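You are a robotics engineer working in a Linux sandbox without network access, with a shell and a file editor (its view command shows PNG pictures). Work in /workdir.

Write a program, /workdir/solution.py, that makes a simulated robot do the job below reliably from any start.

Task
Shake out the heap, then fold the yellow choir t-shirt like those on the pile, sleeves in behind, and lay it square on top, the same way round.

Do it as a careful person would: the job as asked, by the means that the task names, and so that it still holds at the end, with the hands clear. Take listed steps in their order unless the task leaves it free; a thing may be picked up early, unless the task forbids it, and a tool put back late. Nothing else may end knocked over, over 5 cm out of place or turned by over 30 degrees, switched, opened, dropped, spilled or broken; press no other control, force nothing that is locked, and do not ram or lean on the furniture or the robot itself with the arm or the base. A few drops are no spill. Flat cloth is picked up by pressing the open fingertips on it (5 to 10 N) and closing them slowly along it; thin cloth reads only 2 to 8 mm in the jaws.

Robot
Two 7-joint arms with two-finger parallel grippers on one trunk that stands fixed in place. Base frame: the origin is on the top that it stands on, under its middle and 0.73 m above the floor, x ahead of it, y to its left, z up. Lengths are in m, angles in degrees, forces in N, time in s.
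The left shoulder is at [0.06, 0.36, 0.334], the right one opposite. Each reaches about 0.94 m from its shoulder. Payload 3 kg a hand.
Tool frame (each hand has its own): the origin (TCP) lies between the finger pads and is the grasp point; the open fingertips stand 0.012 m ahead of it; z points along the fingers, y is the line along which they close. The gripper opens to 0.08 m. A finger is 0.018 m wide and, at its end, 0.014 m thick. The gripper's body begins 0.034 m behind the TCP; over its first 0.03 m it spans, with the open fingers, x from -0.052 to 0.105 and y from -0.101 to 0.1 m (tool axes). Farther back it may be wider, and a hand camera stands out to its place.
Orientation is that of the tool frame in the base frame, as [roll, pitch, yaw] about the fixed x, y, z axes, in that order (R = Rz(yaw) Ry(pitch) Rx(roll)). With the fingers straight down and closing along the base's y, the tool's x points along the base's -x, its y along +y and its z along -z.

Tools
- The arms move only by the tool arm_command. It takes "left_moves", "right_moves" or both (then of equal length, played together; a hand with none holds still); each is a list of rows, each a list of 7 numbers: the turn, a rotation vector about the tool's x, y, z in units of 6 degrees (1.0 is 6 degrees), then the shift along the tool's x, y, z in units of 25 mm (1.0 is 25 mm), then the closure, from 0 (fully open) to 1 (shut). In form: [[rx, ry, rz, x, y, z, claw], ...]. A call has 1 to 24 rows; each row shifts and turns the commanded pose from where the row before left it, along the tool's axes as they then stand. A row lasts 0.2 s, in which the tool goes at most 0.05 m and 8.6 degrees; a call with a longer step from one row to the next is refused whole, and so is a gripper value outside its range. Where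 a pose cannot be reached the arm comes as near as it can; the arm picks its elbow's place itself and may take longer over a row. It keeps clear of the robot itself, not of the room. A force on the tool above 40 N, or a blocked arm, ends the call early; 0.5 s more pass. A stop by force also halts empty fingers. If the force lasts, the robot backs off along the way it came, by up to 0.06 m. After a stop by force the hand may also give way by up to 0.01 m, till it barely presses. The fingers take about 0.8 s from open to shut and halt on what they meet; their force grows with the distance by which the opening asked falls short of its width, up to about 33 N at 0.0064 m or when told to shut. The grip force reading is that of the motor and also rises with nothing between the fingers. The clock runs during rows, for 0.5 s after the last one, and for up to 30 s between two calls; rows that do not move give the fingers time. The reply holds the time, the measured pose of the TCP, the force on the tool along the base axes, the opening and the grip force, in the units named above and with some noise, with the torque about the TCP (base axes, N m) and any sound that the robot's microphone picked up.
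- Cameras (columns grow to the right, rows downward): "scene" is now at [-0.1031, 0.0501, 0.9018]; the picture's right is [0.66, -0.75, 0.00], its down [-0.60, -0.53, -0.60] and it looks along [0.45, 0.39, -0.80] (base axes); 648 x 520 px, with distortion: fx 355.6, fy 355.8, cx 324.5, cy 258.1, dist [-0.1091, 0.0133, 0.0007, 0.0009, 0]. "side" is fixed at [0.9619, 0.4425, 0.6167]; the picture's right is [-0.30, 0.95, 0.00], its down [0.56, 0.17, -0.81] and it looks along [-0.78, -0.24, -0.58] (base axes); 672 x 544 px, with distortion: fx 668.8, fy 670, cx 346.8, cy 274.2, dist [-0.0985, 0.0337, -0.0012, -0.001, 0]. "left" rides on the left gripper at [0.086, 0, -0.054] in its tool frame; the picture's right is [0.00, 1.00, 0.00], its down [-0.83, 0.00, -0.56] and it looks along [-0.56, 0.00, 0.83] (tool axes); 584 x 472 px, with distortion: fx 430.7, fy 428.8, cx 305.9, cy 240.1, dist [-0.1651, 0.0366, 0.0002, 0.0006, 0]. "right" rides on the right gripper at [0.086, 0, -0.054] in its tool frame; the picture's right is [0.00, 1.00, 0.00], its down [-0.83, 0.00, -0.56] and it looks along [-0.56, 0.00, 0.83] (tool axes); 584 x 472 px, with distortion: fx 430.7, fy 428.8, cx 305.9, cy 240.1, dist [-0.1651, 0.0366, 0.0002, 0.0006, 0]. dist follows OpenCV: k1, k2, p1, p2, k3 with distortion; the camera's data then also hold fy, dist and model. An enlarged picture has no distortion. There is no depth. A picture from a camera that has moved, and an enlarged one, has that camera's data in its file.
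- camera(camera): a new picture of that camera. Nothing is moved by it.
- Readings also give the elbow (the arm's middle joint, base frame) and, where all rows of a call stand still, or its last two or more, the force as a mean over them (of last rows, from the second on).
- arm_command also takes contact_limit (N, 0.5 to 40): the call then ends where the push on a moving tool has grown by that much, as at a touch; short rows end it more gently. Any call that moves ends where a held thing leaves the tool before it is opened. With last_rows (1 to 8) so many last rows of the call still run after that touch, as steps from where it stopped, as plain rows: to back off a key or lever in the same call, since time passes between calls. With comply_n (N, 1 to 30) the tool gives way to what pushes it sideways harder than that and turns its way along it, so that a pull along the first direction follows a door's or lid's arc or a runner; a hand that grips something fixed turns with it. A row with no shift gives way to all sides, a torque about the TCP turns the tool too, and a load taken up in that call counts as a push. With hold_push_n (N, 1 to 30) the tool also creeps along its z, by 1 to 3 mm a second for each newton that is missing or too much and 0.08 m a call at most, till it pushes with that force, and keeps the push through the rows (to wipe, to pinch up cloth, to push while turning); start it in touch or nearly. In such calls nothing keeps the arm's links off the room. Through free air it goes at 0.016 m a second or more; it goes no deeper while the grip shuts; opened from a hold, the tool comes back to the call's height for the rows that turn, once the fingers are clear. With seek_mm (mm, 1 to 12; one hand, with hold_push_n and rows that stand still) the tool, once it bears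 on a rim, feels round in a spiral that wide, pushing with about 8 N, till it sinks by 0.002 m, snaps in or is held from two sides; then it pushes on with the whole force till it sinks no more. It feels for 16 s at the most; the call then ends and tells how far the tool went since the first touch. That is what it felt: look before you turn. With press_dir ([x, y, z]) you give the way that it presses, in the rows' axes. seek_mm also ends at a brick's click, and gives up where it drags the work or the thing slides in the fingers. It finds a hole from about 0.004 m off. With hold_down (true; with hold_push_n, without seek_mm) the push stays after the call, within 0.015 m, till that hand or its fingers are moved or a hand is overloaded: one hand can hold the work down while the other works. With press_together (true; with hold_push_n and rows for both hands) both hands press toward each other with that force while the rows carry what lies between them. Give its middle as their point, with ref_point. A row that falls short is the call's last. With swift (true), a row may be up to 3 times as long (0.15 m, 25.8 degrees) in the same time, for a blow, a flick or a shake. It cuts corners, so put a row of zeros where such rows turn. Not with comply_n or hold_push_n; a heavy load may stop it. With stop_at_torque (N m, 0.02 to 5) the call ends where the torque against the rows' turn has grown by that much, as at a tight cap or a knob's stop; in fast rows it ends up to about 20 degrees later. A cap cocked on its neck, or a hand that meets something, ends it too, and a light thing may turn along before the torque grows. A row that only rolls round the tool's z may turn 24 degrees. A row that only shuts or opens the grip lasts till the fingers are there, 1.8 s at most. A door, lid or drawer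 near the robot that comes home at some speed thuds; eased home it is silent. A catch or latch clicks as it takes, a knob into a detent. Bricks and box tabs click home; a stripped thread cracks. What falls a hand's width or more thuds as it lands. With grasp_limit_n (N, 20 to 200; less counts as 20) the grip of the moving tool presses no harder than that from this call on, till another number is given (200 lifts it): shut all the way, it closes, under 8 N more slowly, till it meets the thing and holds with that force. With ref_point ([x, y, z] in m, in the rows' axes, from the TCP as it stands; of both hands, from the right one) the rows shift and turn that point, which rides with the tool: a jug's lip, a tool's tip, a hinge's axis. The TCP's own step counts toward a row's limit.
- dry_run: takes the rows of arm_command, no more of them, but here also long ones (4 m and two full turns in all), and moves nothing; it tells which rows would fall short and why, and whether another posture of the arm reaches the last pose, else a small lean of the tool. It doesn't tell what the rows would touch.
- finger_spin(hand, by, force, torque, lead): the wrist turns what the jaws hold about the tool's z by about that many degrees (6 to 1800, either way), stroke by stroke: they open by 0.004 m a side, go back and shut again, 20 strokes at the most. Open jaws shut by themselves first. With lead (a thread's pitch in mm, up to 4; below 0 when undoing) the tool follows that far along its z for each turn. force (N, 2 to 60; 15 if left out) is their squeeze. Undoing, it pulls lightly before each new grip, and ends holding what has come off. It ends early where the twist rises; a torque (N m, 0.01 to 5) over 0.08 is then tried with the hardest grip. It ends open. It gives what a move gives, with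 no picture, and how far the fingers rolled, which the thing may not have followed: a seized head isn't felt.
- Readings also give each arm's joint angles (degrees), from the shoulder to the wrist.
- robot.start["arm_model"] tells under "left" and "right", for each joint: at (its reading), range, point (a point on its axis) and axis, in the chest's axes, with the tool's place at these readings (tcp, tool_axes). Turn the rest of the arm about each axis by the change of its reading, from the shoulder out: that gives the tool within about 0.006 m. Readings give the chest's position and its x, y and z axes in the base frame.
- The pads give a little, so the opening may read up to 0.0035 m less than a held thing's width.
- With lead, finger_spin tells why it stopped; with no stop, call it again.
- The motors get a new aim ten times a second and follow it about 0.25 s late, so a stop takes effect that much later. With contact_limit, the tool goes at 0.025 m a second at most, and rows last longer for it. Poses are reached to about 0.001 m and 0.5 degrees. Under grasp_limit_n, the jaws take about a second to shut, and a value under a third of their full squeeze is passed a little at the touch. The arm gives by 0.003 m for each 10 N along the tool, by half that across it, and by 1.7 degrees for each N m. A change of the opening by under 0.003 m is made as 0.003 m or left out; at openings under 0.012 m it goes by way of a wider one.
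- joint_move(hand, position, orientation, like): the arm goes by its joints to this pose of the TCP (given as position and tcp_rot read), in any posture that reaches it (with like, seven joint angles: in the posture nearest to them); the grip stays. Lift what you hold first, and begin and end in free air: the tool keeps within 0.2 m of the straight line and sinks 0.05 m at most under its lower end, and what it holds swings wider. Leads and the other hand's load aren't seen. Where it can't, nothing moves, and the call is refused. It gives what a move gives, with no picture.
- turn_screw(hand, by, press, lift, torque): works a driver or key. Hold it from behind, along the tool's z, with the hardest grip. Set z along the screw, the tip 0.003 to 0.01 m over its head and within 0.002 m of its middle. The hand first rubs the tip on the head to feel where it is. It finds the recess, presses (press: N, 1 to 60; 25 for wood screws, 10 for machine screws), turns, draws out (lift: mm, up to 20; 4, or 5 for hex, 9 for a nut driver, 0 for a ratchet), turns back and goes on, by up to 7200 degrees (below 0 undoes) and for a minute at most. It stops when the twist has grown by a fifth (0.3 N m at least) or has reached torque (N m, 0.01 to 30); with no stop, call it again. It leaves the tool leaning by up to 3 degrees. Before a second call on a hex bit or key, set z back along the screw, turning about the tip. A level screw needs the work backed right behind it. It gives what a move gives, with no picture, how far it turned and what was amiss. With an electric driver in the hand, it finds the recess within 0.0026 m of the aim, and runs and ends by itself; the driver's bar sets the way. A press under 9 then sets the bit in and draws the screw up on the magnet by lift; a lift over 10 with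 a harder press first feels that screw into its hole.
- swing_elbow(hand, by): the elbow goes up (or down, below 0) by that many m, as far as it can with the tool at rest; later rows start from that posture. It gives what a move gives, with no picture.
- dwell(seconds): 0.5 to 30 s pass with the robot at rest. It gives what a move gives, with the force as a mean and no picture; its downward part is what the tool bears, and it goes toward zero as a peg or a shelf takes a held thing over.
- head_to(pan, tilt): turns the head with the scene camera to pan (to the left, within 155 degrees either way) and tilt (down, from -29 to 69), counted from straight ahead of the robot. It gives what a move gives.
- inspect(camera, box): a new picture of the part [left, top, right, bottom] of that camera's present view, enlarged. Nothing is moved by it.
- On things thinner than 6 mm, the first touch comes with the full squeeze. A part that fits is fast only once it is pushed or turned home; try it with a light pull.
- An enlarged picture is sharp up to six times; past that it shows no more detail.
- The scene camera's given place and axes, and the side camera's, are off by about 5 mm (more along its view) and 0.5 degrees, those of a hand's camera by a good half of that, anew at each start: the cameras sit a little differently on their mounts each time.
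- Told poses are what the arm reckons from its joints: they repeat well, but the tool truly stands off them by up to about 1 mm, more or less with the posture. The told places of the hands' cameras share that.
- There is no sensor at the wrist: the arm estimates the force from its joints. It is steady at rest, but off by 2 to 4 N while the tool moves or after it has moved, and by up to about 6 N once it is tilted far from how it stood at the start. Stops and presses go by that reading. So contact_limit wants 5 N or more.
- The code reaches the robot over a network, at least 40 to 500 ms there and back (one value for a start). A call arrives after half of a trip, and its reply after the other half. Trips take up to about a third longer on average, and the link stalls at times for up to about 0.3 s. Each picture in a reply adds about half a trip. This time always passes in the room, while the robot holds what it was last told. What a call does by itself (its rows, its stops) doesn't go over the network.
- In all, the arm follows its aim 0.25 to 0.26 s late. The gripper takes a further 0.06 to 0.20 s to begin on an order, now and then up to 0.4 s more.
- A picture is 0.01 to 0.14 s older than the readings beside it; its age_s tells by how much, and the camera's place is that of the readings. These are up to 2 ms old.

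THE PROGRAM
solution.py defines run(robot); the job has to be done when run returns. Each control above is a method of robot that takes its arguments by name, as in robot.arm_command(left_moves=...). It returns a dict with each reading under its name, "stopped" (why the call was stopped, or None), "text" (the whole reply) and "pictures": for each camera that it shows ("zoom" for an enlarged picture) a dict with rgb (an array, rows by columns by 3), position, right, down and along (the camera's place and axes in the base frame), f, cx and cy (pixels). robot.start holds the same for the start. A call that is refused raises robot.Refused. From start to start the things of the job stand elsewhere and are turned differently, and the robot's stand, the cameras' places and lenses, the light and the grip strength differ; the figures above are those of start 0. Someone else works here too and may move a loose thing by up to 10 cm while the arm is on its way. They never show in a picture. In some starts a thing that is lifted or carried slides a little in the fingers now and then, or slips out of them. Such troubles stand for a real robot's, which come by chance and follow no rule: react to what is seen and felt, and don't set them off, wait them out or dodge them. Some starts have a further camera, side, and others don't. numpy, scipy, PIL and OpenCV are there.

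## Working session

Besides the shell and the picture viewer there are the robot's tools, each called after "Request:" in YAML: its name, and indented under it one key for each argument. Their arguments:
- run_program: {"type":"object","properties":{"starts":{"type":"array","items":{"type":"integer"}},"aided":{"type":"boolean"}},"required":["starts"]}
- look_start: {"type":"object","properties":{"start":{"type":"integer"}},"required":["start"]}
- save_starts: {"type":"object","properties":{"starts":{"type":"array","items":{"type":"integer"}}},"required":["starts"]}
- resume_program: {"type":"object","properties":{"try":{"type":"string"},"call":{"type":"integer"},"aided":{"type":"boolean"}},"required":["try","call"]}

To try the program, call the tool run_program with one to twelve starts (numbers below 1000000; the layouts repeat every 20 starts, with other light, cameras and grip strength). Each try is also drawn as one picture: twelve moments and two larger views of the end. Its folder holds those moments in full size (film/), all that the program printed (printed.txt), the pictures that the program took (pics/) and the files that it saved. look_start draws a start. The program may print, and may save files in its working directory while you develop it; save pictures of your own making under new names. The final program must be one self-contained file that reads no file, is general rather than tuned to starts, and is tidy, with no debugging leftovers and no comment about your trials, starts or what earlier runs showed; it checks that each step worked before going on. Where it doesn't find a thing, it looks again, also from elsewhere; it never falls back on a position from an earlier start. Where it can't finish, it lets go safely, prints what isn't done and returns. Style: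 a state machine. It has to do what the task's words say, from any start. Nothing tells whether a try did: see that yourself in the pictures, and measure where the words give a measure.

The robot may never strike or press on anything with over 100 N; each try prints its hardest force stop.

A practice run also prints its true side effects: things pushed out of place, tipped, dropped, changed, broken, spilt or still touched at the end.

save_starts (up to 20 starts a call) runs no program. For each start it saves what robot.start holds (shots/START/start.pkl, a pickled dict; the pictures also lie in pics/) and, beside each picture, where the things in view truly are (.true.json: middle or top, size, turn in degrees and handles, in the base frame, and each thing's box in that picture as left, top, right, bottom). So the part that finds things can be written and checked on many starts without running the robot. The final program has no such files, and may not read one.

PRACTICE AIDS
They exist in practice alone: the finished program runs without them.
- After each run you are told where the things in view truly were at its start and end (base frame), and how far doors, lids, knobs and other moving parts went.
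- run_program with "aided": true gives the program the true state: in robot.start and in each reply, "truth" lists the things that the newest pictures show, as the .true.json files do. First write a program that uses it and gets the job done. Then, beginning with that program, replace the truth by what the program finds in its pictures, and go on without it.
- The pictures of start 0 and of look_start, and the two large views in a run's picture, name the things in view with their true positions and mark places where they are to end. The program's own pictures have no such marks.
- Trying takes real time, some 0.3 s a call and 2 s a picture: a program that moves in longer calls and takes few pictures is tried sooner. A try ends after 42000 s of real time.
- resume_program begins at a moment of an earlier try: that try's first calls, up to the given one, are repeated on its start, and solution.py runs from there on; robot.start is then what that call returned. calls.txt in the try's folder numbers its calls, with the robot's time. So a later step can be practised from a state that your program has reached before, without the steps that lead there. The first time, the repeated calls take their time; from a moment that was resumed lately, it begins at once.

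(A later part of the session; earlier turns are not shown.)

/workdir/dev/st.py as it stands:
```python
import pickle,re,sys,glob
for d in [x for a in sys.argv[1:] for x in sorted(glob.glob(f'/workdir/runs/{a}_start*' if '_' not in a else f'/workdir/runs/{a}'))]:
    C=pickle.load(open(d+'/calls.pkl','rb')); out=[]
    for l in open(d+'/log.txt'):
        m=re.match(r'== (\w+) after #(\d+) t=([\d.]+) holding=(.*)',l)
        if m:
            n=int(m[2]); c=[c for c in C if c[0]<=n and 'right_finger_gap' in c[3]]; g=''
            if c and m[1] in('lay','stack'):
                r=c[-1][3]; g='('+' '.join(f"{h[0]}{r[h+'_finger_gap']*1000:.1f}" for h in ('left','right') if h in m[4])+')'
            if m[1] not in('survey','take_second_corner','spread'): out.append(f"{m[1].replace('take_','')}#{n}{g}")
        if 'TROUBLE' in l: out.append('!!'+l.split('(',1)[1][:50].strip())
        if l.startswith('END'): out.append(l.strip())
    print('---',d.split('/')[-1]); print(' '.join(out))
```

```bash
cd /workdir; sed -n 720,1100p dev/sol.py
```

```text
            arms.move(left=[to(place, z - 0.005)], contact_limit=8)
        arms.jiggle({LEFT: np.r_[np.linspace(0.045, 0, 5), 0]})
        arms.move(left=[to(place, arms.point(LEFT)[2] + 0.04)])
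        if arms.gap(LEFT) > 0.4 * LAYER:
            arms.holding.add(LEFT)
        return LEFT in arms.holding

    def hang(self):
        """Shakes the shirt from one hand and draws it onto the table, its lowest corner trailing."""
        arms = self.arms
        hand, = arms.holding
        self.sleeves_behind = False
        self.turn_head(*WORK_HEAD)
        top = np.array([0.41, -0.05, 0.60])
        arms.move(BRISK, **{hand: [to(top, top[2], yaw=YAW_MIDDLE[hand], lean=(0, 0))]})
        arms.shake(2)
        length = self.hanging_length(top)
        if hand == RIGHT and length > 0.38:
            arms.move(right=[to(top, length + 0.02), to((top[0], -0.09 - length), 0.12)])
            return self.take_second_corner
        run = min(0.27, length - 0.04)
        end = top[:2] - (0, run + 0.02)
        arms.move(**{hand: [to(top, length + 0.02), to(end, length - run), to(end, 0.07)]})
        arms.let_go([hand])
        arms.park([hand])
        if not self.look():
            return self.search
        self.pinch(right=corner_pinch(RIGHT, *self.view.tip(np.array([0, 1.0]))))
        return self.hang

    def hanging_length(self, top):
        drops, sides = np.meshgrid(np.arange(0, 0.54, CELL), np.arange(-0.16, 0.12, CELL),
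                                   indexing="ij")
        cloth, _, _ = classify(self.picture("scene"), top + np.dstack([0 * drops, sides, -drops]))
        found = pieces(morph(cloth, cv2.MORPH_CLOSE, 9), 0.003)
        return float(np.clip(drops[found[0]].max(), 0.2, 0.5)) if found else 0.35

    def take_second_corner(self):
        if not self.look():
            raise Trouble("the trailing shirt is not to be seen")
        self.pinch(left=corner_pinch(LEFT, *self.view.tip(np.array([0, 1.0]))))
        return self.spread

    def spread(self):
        """Shakes the shirt between two opposite corners and draws it in over the table's edge."""
        arms = self.arms
        half = min(norm(arms.point(LEFT) - arms.point(RIGHT)) + 0.015, 0.47) / 2
        edge, middle = self.table_edge, -0.18

        def both(*way):
            return {hand: [to((x, middle + side * width), z, yaw=YAW_MIDDLE[hand], lean=(0, 0))
                           for x, z, width in way] for hand, side in zip(HANDS, (1, -1))}

        arms.move(BRISK, **both((0.5, 0.42, half - 0.02), (edge + 0.055, 0.42, half)))
        arms.shake(1)
        way = both((edge + 0.075, 0.13, half), (edge - 0.095, 0.09, half))
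        arms.move(left=way[LEFT] + [to((0.22, middle + half - 0.07), 0.06)],
                  right=way[RIGHT] + [to((0.36, middle - half - 0.04), 0.07)])
        arms.let_go([LEFT])
        arms.park([LEFT])
        return self.take_shoulder

    def take_shoulder(self):
        """If the right hand holds a hem corner, the left one takes the shoulder of the same side."""
        arms = self.arms
        if not self.look():
            raise Trouble("the spread shirt is not to be seen")
        self.fit_shirt()
        held = self.shirt.local(arms.point(RIGHT))
        if norm(held - HEM_HOLD) < 0.11 and self.seen(0.04, 0.18, -0.01, 0.08, band=0.014) > 0.35:
            pinch = self.shoulder_pinch()
        else:
            pinch = self.shoulder_by_distance()
        if pinch is None:
            arms.let_go([RIGHT])
            return self.take_hem
        span = norm(np.r_[pinch.place, TOUCH_Z] - arms.point(RIGHT))
        self.holds = {LEFT: SHOULDER_HOLD,
                      RIGHT: np.array([HEM_HOLD[0], SHOULDER_HOLD[1] + min(span, 0.38)])}
        self.pinch(left=pinch)
        self.relays = 0
        return self.lay

    def fit_shirt(self):
        view = self.view
        self.shirt = view.fit(SHIRT, view.points[view.cloth].mean(0), 0, 180, 0.12)
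        chest = Frame(self.shirt.at((0, 0.14)), self.shirt.angle)
        self.print_up = print_place(view, chest, (0.08, 0.06)) is not None

    def seen(self, u0, u1, v0, v1, outline=SHIRT, band=0.009):
        """How well the cloth's edge follows a stretch of the outline."""
        u, v = outline.rim.T
        stretch = (u >= u0) & (u <= u1) & (v >= v0) & (v <= v1)
        return float(self.view.match(outline, self.shirt, band)[stretch].mean())

    def shoulder_pinch(self):
        shirt = self.shirt
        outward = unit(np.array([0.47, -0.88]) @ shirt.axes)
        place = self.view.edge(shirt.at(SHOULDER_HOLD), outward) - 0.01 * outward
        return Pinch(self.on_table(place, -shirt.across), closing_along(shirt.across, -90), -outward)

    def shoulder_by_distance(self):
        """The pinch at the shoulder of a doubled shirt; None if the right hand holds a sleeve."""
        view, held = self.view, self.arms.point(RIGHT)
        cloth = view.points[view.cloth]
        distance = np.hypot(norm(cloth - held[:2]), held[2] - TOUCH_Z)
        arc = cloth[np.abs(distance - 0.35) < 0.003]
        if not len(arc) or distance[np.argmax(cloth @ (0.95, 0.31))] > 0.335:
            return None
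        rim = arc[np.argmax(arc[:, 0])]
        inward = unit(cloth[norm(cloth - rim) < 0.04].mean(0) - rim)
        self.print_up = view.red.sum() >= 15
        return Pinch(self.on_table(rim + 0.01 * inward, inward),
                     wrapped(heading(held[:2] - rim), -90, 180), inward)

    def take_hem(self):
        """The right hand takes what is most like a hem corner."""
        view, shirt = self.view, self.shirt
        cloth = view.points[view.cloth]
        options = []
        for side in (-1, 1):
            corner = shirt.at((side * SIDE_U, HEM_V))
            outward = unit(np.array([side, 1]) @ shirt.axes)
            nearest = cloth[np.argmin(norm(cloth - corner))]
            tip, inward = view.tip(outward, nearest)
            if norm(tip - SHOULDER_OF[RIGHT]) > 0.25 and norm(tip - self.arms.point(RIGHT)[:2]) > 0.1:
                options.append((norm(tip - corner), tip, inward))
        miss, tip, inward = min(options, key=lambda option: option[0], default=(1, None, None))
        if miss > 0.08:
            tip, inward = view.tip(unit(cloth.mean(0) - self.arms.point(RIGHT)[:2]))
        self.arms.move(right=[to(self.arms.point(RIGHT), max(self.arms.point(RIGHT)[2], 0.15))])
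        self.pinch(right=corner_pinch(RIGHT, self.on_table(tip, inward), inward))
        return self.hang

    def lay(self):
        """Shakes the shirt by one side and lays it print up: outward, or inward, which turns it."""
        arms, flat = self.arms, self.flat_frame()

        def both(*way):
            return {hand: [to(flat.at((u + (u_hold - SHOULDER_HOLD[0]) * sign, v_hold)),
                              z + (u_hold - SHOULDER_HOLD[0]) * (z > 0.1),
                              yaw=flat.angle + 90 + YAW_MIDDLE[hand], lean=(0, 0)) for u, z in way]
                    for hand, (u_hold, v_hold) in self.holds.items()}

        sign = 1 if self.print_up else -1
        arms.move(BRISK, **both((0.06, 0.44)))
        if not self.relays:
            self.holds[RIGHT] = HEM_HOLD
            arms.move(right=both((0.06, 0.44))[RIGHT], contact_limit=6)
            self.holds[RIGHT] = np.array([HEM_HOLD[0], flat.local(arms.point(RIGHT))[1] - 0.002])
        arms.shake(1)
        if self.print_up:
            end = SHOULDER_HOLD[0] if self.relays else 0.088
            arms.move(**both((-0.205, 0.40), (-0.19, 0.30), (end - 0.148, 0.17), (end, 0.028)))
        else:
            arms.move(**both((0.25, 0.42), (0.27, 0.14), (0.14, 0.08), (-0.112, 0.04)))
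        arms.let_go(HANDS)
        self.sleeves_behind = self.print_up and self.relays > 0
        return self.assess

    def assess(self):
        """Looks at the shirt on the table and chooses how to go on."""
        self.arms.park()
        if not self.look():
            return self.search
        if self.view.area < 0.055:
            return self.take_heap
        self.fit_shirt()
        shirt, flat = self.shirt, self.flat_frame()
        placed = (abs(wrapped(shirt.angle - flat.angle)) < 25
                  and norm(shirt.at((0, 0.22)) - flat.at((0, 0.22))) < 0.1)
        if placed and self.print_up and self.sleeves_behind and self.lies_flat():
            return self.halve
        if not placed or self.seen(0.04, 0.135, -0.01, 0.06) < 0.5:
            return self.take_hem
        if self.relays < 3 and self.seen(0.0, 0.2, 0.3, 0.5, band=0.03) > 0.5:
            return self.take_side
        self.pinch(left=self.shoulder_pinch())
        return self.hang

    def lies_flat(self):
        view, shirt = self.view, self.shirt
        body = SHIRT.inside[np.abs(SHIRT.inside[:, 0] + 0.012) < 0.12]
        body = body[SHIRT.depth(body) > 0.012]
        return (view.read(view.bare, shirt.at(body)).sum() <= 2
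                and view.read(view.cloth, shirt.at([(-0.135, FOLD_V), (0.133, FOLD_V)])).all()
                and self.seen(-0.1, 0.1, -0.01, 0.06) > 0.6
                and self.seen(-0.1, 0.1, 0.4, 0.5, band=0.02) > 0.6)

    def take_side(self):
        """Takes the flat shirt again by its far shoulder and hem corner."""
        shirt = self.shirt
        self.relays += 1
        outward = unit(shirt.across + shirt.along)
        tip, _ = self.view.tip(outward, shirt.at(HEM_HOLD), 0.08)
        hem = Pinch(self.on_table(tip - 0.014 * outward, -shirt.across),
                    closing_along(shirt.across, 90), -outward)
        shoulder = self.shoulder_pinch()
        self.holds = {LEFT: shirt.local(shoulder.place), RIGHT: shirt.local(hem.place)}
        self.arms.transfer(RIGHT, to(hem.place, HOVER_Z, yaw=hem.yaw))
        self.pinch(left=shoulder, right=hem)
        return self.lay

    def halve(self):
        """Lifts the shirt by the middle of its sides and lays it down with its lower half behind."""
        arms, view, shirt = self.arms, self.view, self.shirt
        hem = np.mean([shirt.local(view.edge(shirt.at((u, HEM_V)), shirt.along))[1]
                       for u in (-0.1, -0.05, 0.0)])
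        fold = (hem + 0.022) / 2
        pinches = {}
        for hand, side, yaw, slant in ((LEFT, 1, -180, 18), (RIGHT, -1, 0, 5)):
            outward = side * shirt.across
            place = view.edge(shirt.at((side * SIDE_U, fold)), outward) - 0.011 * outward
            pinches[hand] = Pinch(self.on_table(place, -outward), closing_along(shirt.along, yaw),
                                  -outward, lean=slant * shirt.across)
        self.pinch(**pinches)
        start = {hand: arms.point(hand)[:2] for hand in HANDS}
        half, middle = norm(start[LEFT] - start[RIGHT]) / 2, (start[LEFT] + start[RIGHT]) / 2
        end = np.array([self.table_edge - 0.05, min(-0.095, self.flat_frame().origin[1] - 0.135)])

        def both(*way):
            return {hand: [to(Frame(centre, angle).at((side * half, 0)), z, yaw=angle - side * 90,
                              lean=pinches[hand].lean * angle / shirt.angle)
                           for centre, angle, z in way] for hand, side in zip(HANDS, (1, -1))}

        back = end - (0.22, 0)
        turn = [(middle + (back - middle) * k ** 2, shirt.angle * (1 - k), 0.25)
                for k in np.linspace(0, 1, 5)]
        arms.move(**both(*turn, (end - (0.21, 0), 0, 0.215), (end - (0.12, 0), 0, 0.15),
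                         (end, 0, 0.028)))
        arms.let_go(HANDS)
        self.shirt = Frame(end - (fold, 0), 0)
        return self.take_fold

    def take_fold(self):
        """Measures the pile, and pinches all layers at both ends of the side fold."""
        arms = self.arms
        arms.park()
        pile, seen = find_pile(self.look_at_pile(PILE_TOP - 0.008), self.pile.origin,
                               self.pile.angle, 45, 0.12)
        if seen < 0.6:
            return self.survey
        self.pile = pile
        if not self.look(0.007):
            return self.search
        fold = self.fit_halved()
        view, shirt = self.view, self.shirt
        hem = shirt.local(view.edge(shirt.at((-0.1, 0.025)), -shirt.along))[1]
        if self.seen(-0.08, 0.08, -0.01, 0.03, HALVED) < 0.4 or abs(fold - FOLD_V) > 0.022:
            return self.take_heap
        self.holds = {LEFT: np.array([-FOLD_U, fold - 0.013]),
                      RIGHT: np.array([-FOLD_U, np.clip(hem + 0.02, 0.036, 0.06)])}
        self.pinch(left=Pinch(shirt.at(self.holds[LEFT]), shirt.angle - 180, np.zeros(2), 0.056, 2,
                              24 * shirt.along),
                   right=Pinch(shirt.at(self.holds[RIGHT]), shirt.angle + 180, shirt.along, 0.05, 4))
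        self.holds = {hand: hold - (0, fold / 2) for hand, hold in self.holds.items()}
        return self.stack

    def fit_halved(self):
        """Finds the halved shirt by its collar, print and fold; tells how long it is."""
        view = self.view
        shirt = view.fit(HALVED, self.shirt.at(HALVED.middle), 0, 20, 0.11)
        notes = print_place(view, Frame(shirt.at((0, 0.15)), shirt.angle), (0.08, 0.06))
        if notes is None:
            raise Trouble("the print does not show")
        middle = notes[0] / 2
        collar, fold = (np.mean([shirt.local(view.edge(shirt.at((middle + u, v)), way * shirt.along))[1]
                                 for u in (-0.048, 0.048)]) for v, way in ((0, -1), (FOLD_V, 1)))
        self.shirt = Frame(shirt.at((middle, collar)), shirt.angle)
        return fold - collar

    def stack(self):
        """Lays the hanging shirt on the pile in an S, which folds both its sides behind."""
        arms, pile = self.arms, self.pile

        def both(*way):
            ways = {LEFT: [], RIGHT: []}
            for u, z in way:
                share = np.interp(u, [-0.066, 0.095], [0, 1])
                leans = {LEFT: (26 + 3 * share, 10 * share),
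                         RIGHT: (-14 + 10 * share, -8 - 18 * share)}
                for hand, side in zip(HANDS, (-1, 1)):
                    ways[hand].append(to(pile.at((u, self.holds[hand][1])), PILE_TOP + z,
                                         yaw=pile.angle + side * 180, lean=leans[hand]))
            return ways

        arms.move(**{hand: [to(arms.point(hand), 0.38)] for hand in HANDS})
        arms.move(**both((-0.13, 0.33)))
        arms.move(SLOW, **both((-0.075, 0.23), (-0.01, 0.14), (0.04, 0.15), (0.098, 0.2)))
        arms.move(SLOW, **both((0.065, 0.135), (0.005, 0.088), (-0.066, 0.028)))
        arms.let_go(HANDS)
        arms.move(**both((-0.08, 0.1)))
        return self.pat

    def pat(self):
        """Presses down the corner at which the two folds cross."""
        arms, corner = self.arms, self.pile.at((0.068, 0.088))
        arms.park()
        arms.move(BRISK, left=[to(corner, PILE_TOP + 0.07, yaw=-90, lean=(0, 0), gap=0.014)])
        arms.move(left=[to(corner, PILE_TOP + 0.012)], contact_limit=8)
        arms.move(left=[to(corner, PILE_TOP + 0.1, gap=0.035)])
        return self.check

    def check(self):
        """Sees whether the shirt lies square on the pile, print up; else takes it off again."""
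        view = self.look_at_pile(PILE_TOP + 0.005)
        view.keep_largest()
        over = np.abs(self.pile.local(view.points[view.cloth])) - PILE_HALF
        out = (over.max(1) > 0.018).sum() * CELL ** 2
        notes = print_place(view, self.pile, PILE_HALF)
        if out < 0.0001 and notes is not None and norm(notes - (0, 0.042)) < 0.025:
            self.arms.park([LEFT])
            self.done = True
            print("Done: the shirt lies folded on the pile.")
            return None
        self.arms.move(BRISK, left=[to(self.pile.origin + (0.03, -0.02), 0.14, yaw=-90, lean=(0, 0))])
        if not self.grab(self.arms.point(LEFT)[:2], PILE_TOP):
            raise Trouble("the badly laid shirt was missed")
        self.arms.move(BRISK, left=[to((0.41, 0.12), 0.4)])
        return self.hang

    def recover(self):
        """Goes on with the one hand that still carries the shirt, or puts it down and looks anew."""
        arms = self.arms
        if self.pile is None:
            return self.survey
        high = [hand for hand in HANDS if hand in arms.holding and arms.point(hand)[2] > 0.1]
        free = [hand for hand in HANDS if hand not in high[-1:]]
        arms.let_go(free)
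        if not high:
            return self.assess
        arms.park(free)
        return self.hang

    def give_up(self):
        print("Not done: the shirt does not lie folded on the pile.")
        try:
            self.arms.let_go([hand for hand in HANDS if hand not in sorted(self.arms.holding)[:1]])
            for hand in list(self.arms.holding):
                self.arms.park([other for other in HANDS if other != hand])
                self.arms.move(**{hand: [to((0.38, -0.15), 0.5, lean=(0, 0)), to((0.38, -0.15), 0.08)]})
                self.arms.let_go([hand])
            self.arms.park()
        except (Trouble, self.robot.Refused) as trouble:
            print(f"The hands could not be cleared: {trouble}")


def run(robot):
    Job(robot).run()
```

```bash
cd /workdir; cat dev/wrap.py; cat dev/build.sh; cat dev/tops2.py; cat dev/lays.py; cat dev/rec.py; cat dev/keval.py
```

```text
# ================================================================ development wrapper
import time as _time, pickle as _pickle
_Q, _LOG, _VIEWS, _T0 = [], [], [], _time.time()
def _fmt(v):
    if isinstance(v, (np.ndarray, np.floating, float)): return str(np.round(v, 3).tolist())
    return str(v)
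def log(*a):
    _LOG.append(" ".join(map(_fmt, a))); open("log.txt", "w").write("\n".join(_LOG) + "\n")
class Proxy:
    def __init__(s, r): s.r, s.start, s.Refused, s.n, s.t, s.truth = r, r.start, r.Refused, 0, r.start["time_s"], None
    def __getattr__(s, name):
        def call(**k):
            rep = getattr(s.r, name)(**k); s.n += 1; s.t = rep.get("time_s", s.t)
            T = rep.get("truth") or []; T = T if isinstance(T, list) else T["things"]
            T = [t for t in T if t["name"].startswith("yellow")]
            if name in ("camera", "inspect"): s.truth = T[0] if T else None
            _Q.append((s.n, name, k, {a: b for a, b in rep.items() if a not in ("pictures", "truth")})); _pickle.dump(_Q, open("calls.pkl", "wb"))
            if name in ("arm_command", "joint_move", "swing_elbow"):
                hs = [h for h in HANDS if h + "_moves" in k or k.get("hand") == h]
                odd = [l[:170] for l in rep["text"].split("\n") if any(w in l for w in ("reach", "stopped", "leant", "thud", "touch", "slid"))]
                log(f"  #{s.n} t={s.t:.1f} r={_time.time()-_T0:.0f}", name[0], *[f"| {h[0]}{len(k.get(h+'_moves',''))} {np.round(rep[h+'_position'],3).tolist()} F{rep[h+'_contact_force']} g{rep[h+'_finger_gap']*1000:.1f} e{rep[h+'_elbow'][0]:.2f},{rep[h+'_elbow'][1]:.2f} q3={rep[h+'_joint angles'][2]:.0f}" for h in hs], *odd)
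            return rep
        return call
_init, _fit, _off = View.__init__, View.fit, View.offset_to
def _vinit(self, picture, area, height=0.003, shift=(0.0, 0.0)):
    _init(self, picture, area, height, shift)
    self.rec = dict(pic=picture, area=area, height=height, shift=np.array(shift), frames=[], marks=[], label=f"#{_P.n} {_P.t:.0f}s {_P.state}", truth=_P.truth, view=self)
    _VIEWS.append(self.rec)
def _vfit(self, outline, *a):
    f = _fit(self, outline, *a); self.rec["frames"].append(f.at(outline.ring)); log("    fit", f.origin, f.angle, "match", float(self.match(outline, f).mean())); return f
def _voff(self, close, *k):
    r = _off(self, close, *k); log("    offset", r[0], "agree", r[1]); close.rec["marks"].append(close.points.mean((0, 1)) + r[0]); return r
View.__init__, View.fit, View.offset_to = _vinit, _vfit, _voff
_count = [0]
def _dump():
    while _VIEWS:
        r = _VIEWS.pop(0); v = r.pop("view"); r["masks"] = (v.cloth, v.bare, v.red); r["pic"] = dict(r["pic"]); r["pic"]["rgb"] = cv2.imencode(".jpg", r["pic"]["rgb"], [1, 96])[1]
        _pickle.dump(r, open(f"v{_count[0]:03d}.pkl", "wb")); _count[0] += 1
class DevJob(Job):
    def step(self, state):
        _P.state = state.__name__; log(f"== {state.__name__} after #{_P.n} t={_P.t:.1f} holding={sorted(self.arms.holding)}")
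        if state.__name__ in ("pat", "check"): snap()
        if state.__name__ in STOP_AT: self.done = True; return None
        try: return state()
        except Exception as e:
            log("   TROUBLE", repr(e)); raise
        finally: _dump()
    def look(self, *a):
        r = super().look(*a); t = _P.truth
        log("    look", r, "area", float(self.view.area), "edge", self.table_edge, "shift", self.shift, *(("truth", t["own_corners"], "neck", t["neck"], "open", t["lies_open"]) if t else ())); return r
    def pinch(self, **p):
        for h, q in p.items(): log("    pinch", h, q.place, "yaw", float(q.yaw)); self.view.rec["marks"].append(q.place)
        return super().pinch(**p)
    def hanging_length(self, top):
        r = super().hanging_length(top); t = _P.truth; log("    length", r, *((t["own_corners"],) if t else ())); return r
    def seen(self, *a, **k):
        r = super().seen(*a, **k); log("    seen", a[:4], r); return r
    def fit_shirt(self):
        super().fit_shirt(); log("    print_up", self.print_up, "red", int(self.view.red.sum()), "right at", self.shirt.local(self.arms.point(RIGHT)))
SNAP_IN, SNAP_ROWS, SNAP_CAMS, _snaps = (), 24, ("side",), [0]
_play = Arms.play
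def snap(cams=None):
    for c in cams or SNAP_CAMS:
        try: rgb = _P.camera(camera=c)["pictures"][c]["rgb"]
        except _P.Refused: continue
        cv2.imwrite(f"s{_snaps[0]:03d}_{_P.n}_{_P.state}_{c}.jpg", rgb[..., ::-1]); _snaps[0] += 1
        if _P.truth: log("    truth", _P.truth["own_corners"], _P.truth["neck"], "centre", _P.truth["centre"], "top", _P.truth["top_z"], "corners", _P.truth["corners"])
def _splay(self, paths, **o):
    if _P.state not in SNAP_IN or not self.holding: return _play(self, paths, **o)
    n = len(next(iter(paths.values()))); k = int(np.ceil(n / np.ceil(n / SNAP_ROWS)))
    for i in range(0, n, k):
        _play(self, {h: p[i:i + k] for h, p in paths.items()}, **o); snap()
Arms.play = _splay
STOP_AT = ()
TIME_LIMIT = 420.0
def run(robot):
    global _P
    _P = Proxy(robot); _P.state = "start"
    job = DevJob(_P); job.run(); log("END done", job.done, "t", _P.t, "real", _time.time() - _T0)
    return job
#!/bin/sh
cd /workdir; cat dev/sol.py dev/wrap.py "$@" > solution.py; python3 -c "import ast;ast.parse(open('/workdir/solution.py').read())"
import sys; sys.path.insert(0,'/workdir/dev')
from rec import *
import copy
S=sol
def part(keep):
    o=copy.copy(S.SHIRT); k=keep(*o.rim.T); o.rim,o.normals=o.rim[k],o.normals[k]; o.inside=o.inside[o.inside[:,1]<0.2]; o.middle=np.array([0,0.05]); return o
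VAR={'top':(part(lambda u,v:v<0.112),0),'top10':(part(lambda u,v:v<0.112),10),'up':(part(lambda u,v:v<0.2),10)}
L=[(13,0,63),(13,0,77),(13,0,110),(13,3,119),(13,0,49),(18,13,131),(18,13,165),(18,13,179),(18,18,50),(18,18,64),(18,18,78),(18,18,112),(18,18,146),(18,19,84),(18,19,98),(18,19,112),(18,19,228),(18,4,136),(18,4,150),(18,13,97),(18,19,50)]
for run,st,n in L:
    r=get(run,st,n); v=view(r); f=v.fit(S.SHIRT,v.points[v.cloth].mean(0),0,180,0.12); red=lambda f:np.round(f.local(v.points[v.red]).mean(0)*1000).astype(int)
    out=f'{run} {st:2d} {n:3d} full {red(f)} {f.angle:.0f}'
    for k,(o,t) in VAR.items():
        g=v.fit(o,f.at(o.middle),f.angle,t,0.03); out+=f' | {k} {red(g)} {g.angle:.0f} m{v.match(o,g,0.012)[np.abs(o.rim[:,0])<0.125].mean():.2f}'
    print(out)
import sys; sys.path.insert(0,'/workdir/dev')
from rec import *
from vis import top,tile,save
state=sys.argv[1]; ims=[];labs=[]; res=0.0018
px=lambda p:(int((0.14-p[1])/res),int((0.62-p[0])/res))
for d in [x for a in sys.argv[2:] for x in sorted(glob.glob(a if '/' in a else f'/workdir/runs/{a}_start*' if '_' not in a else f'/workdir/runs/{a}'))]:
    for r in recs(d):
        if r['state'] in state.split(',') and r['area'][0][0]==0.06:
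            v=view(r); im=top(r['pic'],0.08,0.62,-0.53,0.14,res=res,z=0.003,grid=False)
            for f in r['frames']: cv2.polylines(im,[np.array([px(p-r['shift']) for p in f])],True,(0,255,255),1)
            for m in r['marks']: cv2.circle(im,px(m-r['shift']),4,(255,0,0),1)
            T=r['truth']
            if T:
                for j,p in enumerate(T['own_corners']): cv2.putText(im,'HhSs'[j],(px(p)[0]-4,px(p)[1]+4),0,0.5,(255,0,255),2)
            ims.append(im); labs.append(d.split('_start')[-1][-6:]+' '+r['label'].replace('take_','')+f' a{v.area*1000:.0f}')
save(tile(ims,5,labs))
import sys,glob,pickle,cv2,numpy as np; sys.path.insert(0,'/workdir/dev')
from kbot import loadsol
sol=loadsol()
def recs(d):
    out=[]
    for f in sorted(glob.glob(f'{d}/v*.pkl')):
        r=pickle.load(open(f,'rb')); r['pic']['rgb']=cv2.imdecode(r['pic']['rgb'],1); r['n']=int(r['label'].split()[0][1:]); r['state']=r['label'].split()[2]; r['dir']=d; out.append(r)
    return out
def get(run,start,n): return [r for r in recs(f'/workdir/runs/{run:03d}_start{start}') if r['n']==n][0]
def view(r):
    v=sol.View(r['pic'],r['area'],r['height'],r['shift']); v.cloth,v.bare,v.red=r['masks']; return v
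def ortho(r,frame,u=(-0.28,0.28),v=(-0.04,0.5),px=0.001,h=None):
    U,V=np.meshgrid(np.arange(*u,px),np.arange(*v,px)); P=frame.at(np.dstack([U,V]))-r['shift']
    img=cv2.remap(r['pic']['rgb'],*sol.project(r['pic'],np.dstack([P,np.full(U.shape,r['height'] if h is None else h)])),cv2.INTER_CUBIC)[...,::-1].copy()
    return img,lambda p:np.round((np.asarray(p)-[u[0],v[0]])/px).astype(np.int32)
from kbot import *
from multiprocessing import Pool
class FakeView:
    height=0.003; area=0.1; points=np.zeros((1,2)); cloth=np.array([True])
    def edge(self,p,o,span=0): return p
def one(n):
    sol=loadsol(); b=KBot(n); job=sol.Job(b); arms=job.arms; job.pile=sol.Frame(*pile_of(n)); job.table_edge=0.545; job.view=FakeView(); R={}
    arms.shake=lambda n:None; job.aimed=lambda p:p; job.close_up=lambda *a:None; job.look=lambda *a:True; job.seen=lambda *a:1; job.fit_halved=lambda:0.232; sol.find_pile=lambda *a:(job.pile,1)
    def step(name,f): f(); R[name]=b.report()
    step('park0',arms.park); job.holds={'left':sol.SHOULDER_HOLD,'right':sol.HEM_HOLD}; job.print_up=False
    step('inward',job.lay); step('park1',arms.park); job.print_up=True; step('first',job.lay); step('park1b',arms.park); job.shirt=sol.Frame(job.flat_frame().at((-0.045,0)),-80); job.view.tip=lambda o,near,r=0:(near+0.013*o,0); step('sideb',job.take_side); step('outb',job.lay); step('park1c',arms.park); flat=job.flat_frame(); job.shirt=sol.Frame(flat.at((0.028,0)),flat.angle); job.view.tip=lambda o,near,r=0:(near+0.013*o,0); job.print_up=True
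    step('side',job.take_side); step('outward',job.lay); step('park2',arms.park); job.shirt=flat
    step('halve',job.halve); step('fold',job.take_fold); step('stack',job.stack); step('pat',job.pat); step('park3',lambda:(job.look_at_pile(0),arms.park()))
    return n,R
if __name__=='__main__':
    N=eval(sys.argv[1]) if len(sys.argv)>1 else range(20)
    with Pool(2) as p: R=p.map(one,N)
    table(R)
    if len(sys.argv)>2:
        for n,r in R: print(n,np.round(pile_of(n)[0],2),pile_of(n)[1],*[f"|{s}: "+' '.join(f"{k} {v*(1000 if k in('meet','own','wall','shelf','err') else 1):.0f}" if k!='why' else str(v) for k,v in r[s].items()) for s in sys.argv[2:]])
```

```bash
cd /workdir; python dev/st.py 018; cat dev/kbot.py; cat dev/tips.py; cat dev/res.py dev/extra.py; ls runs
```

```text
--- 018_start13
heap#0 hang#9 hang#21 shoulder#36 hem#38 hang#46 shoulder#61 hem#63 hang#68 shoulder#83 lay#88(l4.9 r2.9) assess#93 hem#97 hang#102 shoulder#117 lay#122(l3.2 r3.8) assess#127 hem#131 hang#136 shoulder#151 lay#156(l2.6 r4.3) assess#161 side#165 lay#171(l4.1 r3.8) assess#175 halve#179 fold#188 stack#200(l5.2 r7.2) END done False t 429.8 real 8626.983
--- 018_start18
heap#0 hang#9 hang#21 shoulder#36 lay#41(l3.1 r2.7) assess#46 side#50 lay#56(l2.0 r3.1) assess#60 side#64 lay#70(l4.8 r3.7) assess#74 hem#78 hang#83 shoulder#98 lay#103(l3.1 r3.7) assess#108 hem#112 hang#117 shoulder#132 lay#137(l2.0 r1.7) assess#142 hem#146 hang#151 shoulder#166 lay#171(l2.4 r3.1) assess#176 hem#180 hang#185 shoulder#200 lay#205(l3.4 r2.7) END done False t 427.3 real 9597.547
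--- 018_start19
heap#0 hang#9 hang#21 shoulder#36 lay#41(l3.2 r2.4) assess#46 hem#50 hang#55 shoulder#70 lay#75(l3.2 r3.6) assess#80 side#84 lay#90(l5.6 r4.4) assess#94 side#98 lay#104(l3.6 r5.2) assess#108 side#112 lay#118(l4.0 r4.0) assess#122 hang#130 hang#142 shoulder#157 lay#162(l3.2 r2.0) assess#167 hem#171 hang#177 shoulder#192 hem#194 hang#199 shoulder#214 lay#219(l3.2 r2.8) assess#224 side#228 END done False t 435.5 real 9224.304
--- 018_start2
heap#0 hang#9 hang#21 shoulder#36 lay#41(l2.9 r3.5) assess#46 hang#54 hang#66 shoulder#81 lay#86(l4.3 r3.4) assess#91 heap#95 hang#106 hang#118 !!'the shirt slipped out of the fingers') recover#119 assess#120 heap#122 hang#129 hang#141 shoulder#156 lay#161(l4.1 r3.4) assess#166 hem#170 hang#175 shoulder#190 lay#195(l2.2 r2.0) assess#200 hang#208 hang#220 END done False t 440.1 real 9520.798
--- 018_start4
heap#0 hang#9 hang#21 shoulder#39 lay#44(l5.9 r2.5) assess#49 hem#53 hang#58 shoulder#73 lay#78(l3.6 r3.8) assess#83 heap#87 hang#95 hang#107 shoulder#122 lay#127(l4.0 r2.5) assess#132 side#136 lay#142(l6.3 r3.4) assess#146 halve#150 fold#159 stack#171(l6.5 r6.9) pat#177 check#183 END done True t 320.5 real 7108.114
--- 018_start7
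heap#0 hang#9 hang#21 shoulder#36 lay#41(l2.0 r2.4) assess#46 hem#50 hang#55 shoulder#70 hem#72 hang#77 shoulder#92 lay#97(l3.2 r2.8) assess#102 hang#110 hang#122 shoulder#137 hem#139 hang#144 shoulder#159 hem#161 hang#166 shoulder#181 lay#186(l2.8 r1.6) assess#191 heap#195 hang#202 hang#214 shoulder#229 hem#231 hang#236 END done False t 438.3 real 9890.81
import sys,os; os.environ['OPENBLAS_NUM_THREADS']='1'; sys.path.insert(0,'/workdir/dev')
from kin import *
import collide, json, importlib.util
class Refused(Exception): pass
class KBot:
    Refused=Refused
    def __init__(s,n=0):
        S=pickle.load(open(f'/workdir/shots/{n}/start.pkl','rb')); s.S=S
        s.arm={h:Arm(h,S) for h in ('left','right')}; s.cmd={h:list(a.fk(a.q)[:2]) for h,a in s.arm.items()}; s.t=0; s.reset(); s.start=s.rep(); s.start['arm_model']=S['arm_model']
    def reset(s): s.m=dict(meet=9,own=9,wall=9,shelf=9,err=0,rate=0,l3=0,r3=0,jm=0,q6=99); s.why={}
    def rep(s):
        r={'stopped':None,'time_s':s.t,'text':''}
        for h,a in s.arm.items():
            p,M=s.cmd[h]; r.update({h+'_position':p.tolist(),h+'_tcp_rot':Rot.from_matrix(M).as_euler('xyz',degrees=True).tolist(),h+'_finger_gap':0.018,h+'_contact_force':[0,0,0],h+'_joint angles':np.degrees(a.q).tolist(),h+'_elbow':a.fk(a.q)[2][3].tolist()})
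        return r
    def arm_command(s,left_moves=None,right_moves=None,**k):
        M={h:r for h,r in (('left',left_moves),('right',right_moves)) if r}; m=s.m
        for j in range(len(next(iter(M.values())))):
            s.t+=0.2
            for h,rows in M.items():
                r=np.array(rows[j]); p,R=s.cmd[h]; s.cmd[h]=[p+R@r[3:6]*0.025,R@Rot.from_rotvec(np.radians(r[:3]*6)).as_matrix()]
                a=s.arm[h]; q0=a.q; a.q,e,er,P=a.ik(*s.cmd[h]); m['err']=max(m['err'],e+er*0.002); m['rate']=max(m['rate'],np.degrees(abs(a.q-q0)).max())
                m['q6']=min(m['q6'],np.degrees(a.q[5])); w,sh=collide.room(a); m['wall']=min(m['wall'],w); m['shelf']=min(m['shelf'],sh); m['own']=min(m['own'],collide.own(a)[0]); m[h[0]+'3']=max(m[h[0]+'3'],np.degrees(a.q[2]),key=abs)
            d,w=collide.clearance(s.arm['left'],s.arm['right'])
            if d<m['meet']: m['meet']=d; s.why=w
        s.t+=0.7; return s.rep()
    def joint_move(s,hand,like,position,orientation):
        s.cmd[hand]=[np.array(position),Rot.from_euler('xyz',orientation,degrees=True).as_matrix()]; m=s.m
        a=s.arm[hand]; q0=a.q; q1=a.ik(*s.cmd[hand],q=np.radians(like),it=80)[0]; s.m['jm']+=1; s.t+=2.5
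        for u in np.linspace(0,1,12):
            a.q=q0+(q1-q0)*u; w,sh=collide.room(a); m['wall']=min(m['wall'],w); m['shelf']=min(m['shelf'],sh); m['own']=min(m['own'],collide.own(a)[0]); d,w=collide.clearance(s.arm['left'],s.arm['right'])
            if d<m['meet']: m['meet']=d; s.why=w
        if os.environ.get('V'): print(hand,np.round(like),np.degrees(q1).round())
        return s.rep()
    def head_to(s,**k): return s.rep()
    def report(s):
        r=dict(s.m,why=s.why); s.reset(); return r
def loadsol(path='/workdir/dev/sol.py'):
    sp=importlib.util.spec_from_file_location('sol',path); sol=importlib.util.module_from_spec(sp); sp.loader.exec_module(sol); return sol
def pile_of(n):
    p=[t for t in json.load(open(f'/workdir/shots/{n}/pics/000_scene.true.json'))['things'] if t['name'].startswith('folded')][0]; return p['centre'][:2],p['yaw']-90
def table(R):
    for name in R[0][1]:
        row=f'{name:9s}'
        for k,f in (('meet',min),('own',min),('wall',min),('shelf',min),('err',max),('rate',max),('l3',max),('r3',max)):
            v,n,w=f(((r[name][k],n,r[name]['why']) for n,r in R),key=lambda e:abs(e[0]) if k[1]=='3' else e[0]); row+=f" {k} {v*(1000 if k[1]!='3' and k!='rate' else 1):4.0f}@{n:<2d}"+(str(w).replace(' ','') if k=='meet' else '')
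        print(row,'jm',sum(r[name]['jm'] for n,r in R))
import sys; sys.path.insert(0,'/workdir/dev')
from rec import *
from vis import top,tile,save
state=sys.argv[1]; ims=[];labs=[]; res=0.0014
px=lambda p:(int((0.06-p[1])/res),int((0.54-p[0])/res))
for d in [x for a in sys.argv[2:] for x in sorted(glob.glob(f'/workdir/runs/{a}_start*' if '_' not in a else f'/workdir/runs/{a}'))]:
    for r in recs(d):
        if r['state'] in state.split(',') and r['area'][0][0]==0.06:
            im=top(r['pic'],0.27,0.54,-0.36,0.06,res=res,z=0.003,grid=False)
            for m in r['marks']: cv2.circle(im,px(m-r['shift']),4,(255,0,0),1)
            T=r['truth']
            if T:
                for j,p in enumerate(T['own_corners']+[T['neck']]): cv2.putText(im,'HhSsN'[j],(px(p)[0]-4,px(p)[1]+4),0,0.45,(255,0,255),1)
            ims.append(im); labs.append(d.split('_start')[-1]+' '+r['label'].replace('take_','')[:14])
save(tile(ims,6,labs))
import os
def resume(robot, first, pile, shift, limit=90, **attrs):
    global _P, TIME_LIMIT
    TIME_LIMIT = limit
    _P = Proxy(robot); _P.state = "start"
    job = DevJob(_P); job.pile = Frame(pile[:2], pile[2]); job.shift = np.array(shift); job.errors = [job.shift]; job.head = WORK_HEAD; job.table_edge = 0.545
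    job.__dict__.update(attrs); job.survey = getattr(job, first); job.run(); log("END done", job.done, "t", _P.t, "real", _time.time() - _T0)
    return job
SNAP_IN, SNAP_ROWS, STOP_AT = ("stack",), 12, ("recover", "take_heap", "take_hem", "take_side", "hang", "check")
def run(robot):
    job = resume(robot, "assess", (0.306, 0.203, 5.0), (-0.002, -0.001), sleeves_behind=True)
    arms, pile = job.arms, job.pile
    _P.state = "see"
    arms.park([RIGHT]); job.look_at_pile(0.06); snap(("side",)); _dump()
    for u, v in ((0.07, 0.07), (0.07, -0.055), (-0.075, 0.07)):
        p = pile.at((u, v)); yaw = pile.angle - 90
        arms.move(BRISK, left=[to(p, 0.115, yaw=yaw, gap=0.04, lean=levelled(LEFT, p, yaw))])
        arms.move(left=[to(p, 0.06)], contact_limit=8)
        arms.move(left=[to(p, 0.12)])
    job.look_at_pile(0.06); snap(("side",)); _dump()
    arms.park()
002_start0
003_start1
003_start10
003_start12
003_start13
003_start15
003_start18
003_start19
003_start2
003_start3
003_start5
003_start6
003_start7
004_start0
004_start1
004_start2
004_start3
004_start6
004_start8
005_start0
005_start1
005_start2
005_start3
005_start6
005_start8
006_start0
007_start1
008_start0
008_start1
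008_start2
008_start3
008_start6
008_start8
009_start0
009_start10
009_start13
009_start16
009_start2
009_start5
010_start0
010_start13
010_start6
011_start0
011_start13
011_start6
012_start0
012_start10
012_start13
012_start16
012_start2
012_start5
013_start0
013_start1
013_start10
013_start3
013_start5
013_start8
014_start0
015_start0
016_start0
017_start0
018_start13
018_start18
018_start19
018_start2
018_start4
018_start7
```

```bash
cd /workdir; rm -f dev/v.png; python dev/lays.py take_shoulder,assess 018_start2 018_start7; cp dev/v.png dev/va.png; rm -f dev/v.png; python dev/lays.py take_shoulder,assess 018_start4 018_start13; cp dev/v.png dev/vb.png;  rm -f dev/v.png; python dev/lays.py take_shoulder,assess 018_start18 018_start19; cp dev/v.png dev/vc.png
```

```text
(no output)
```

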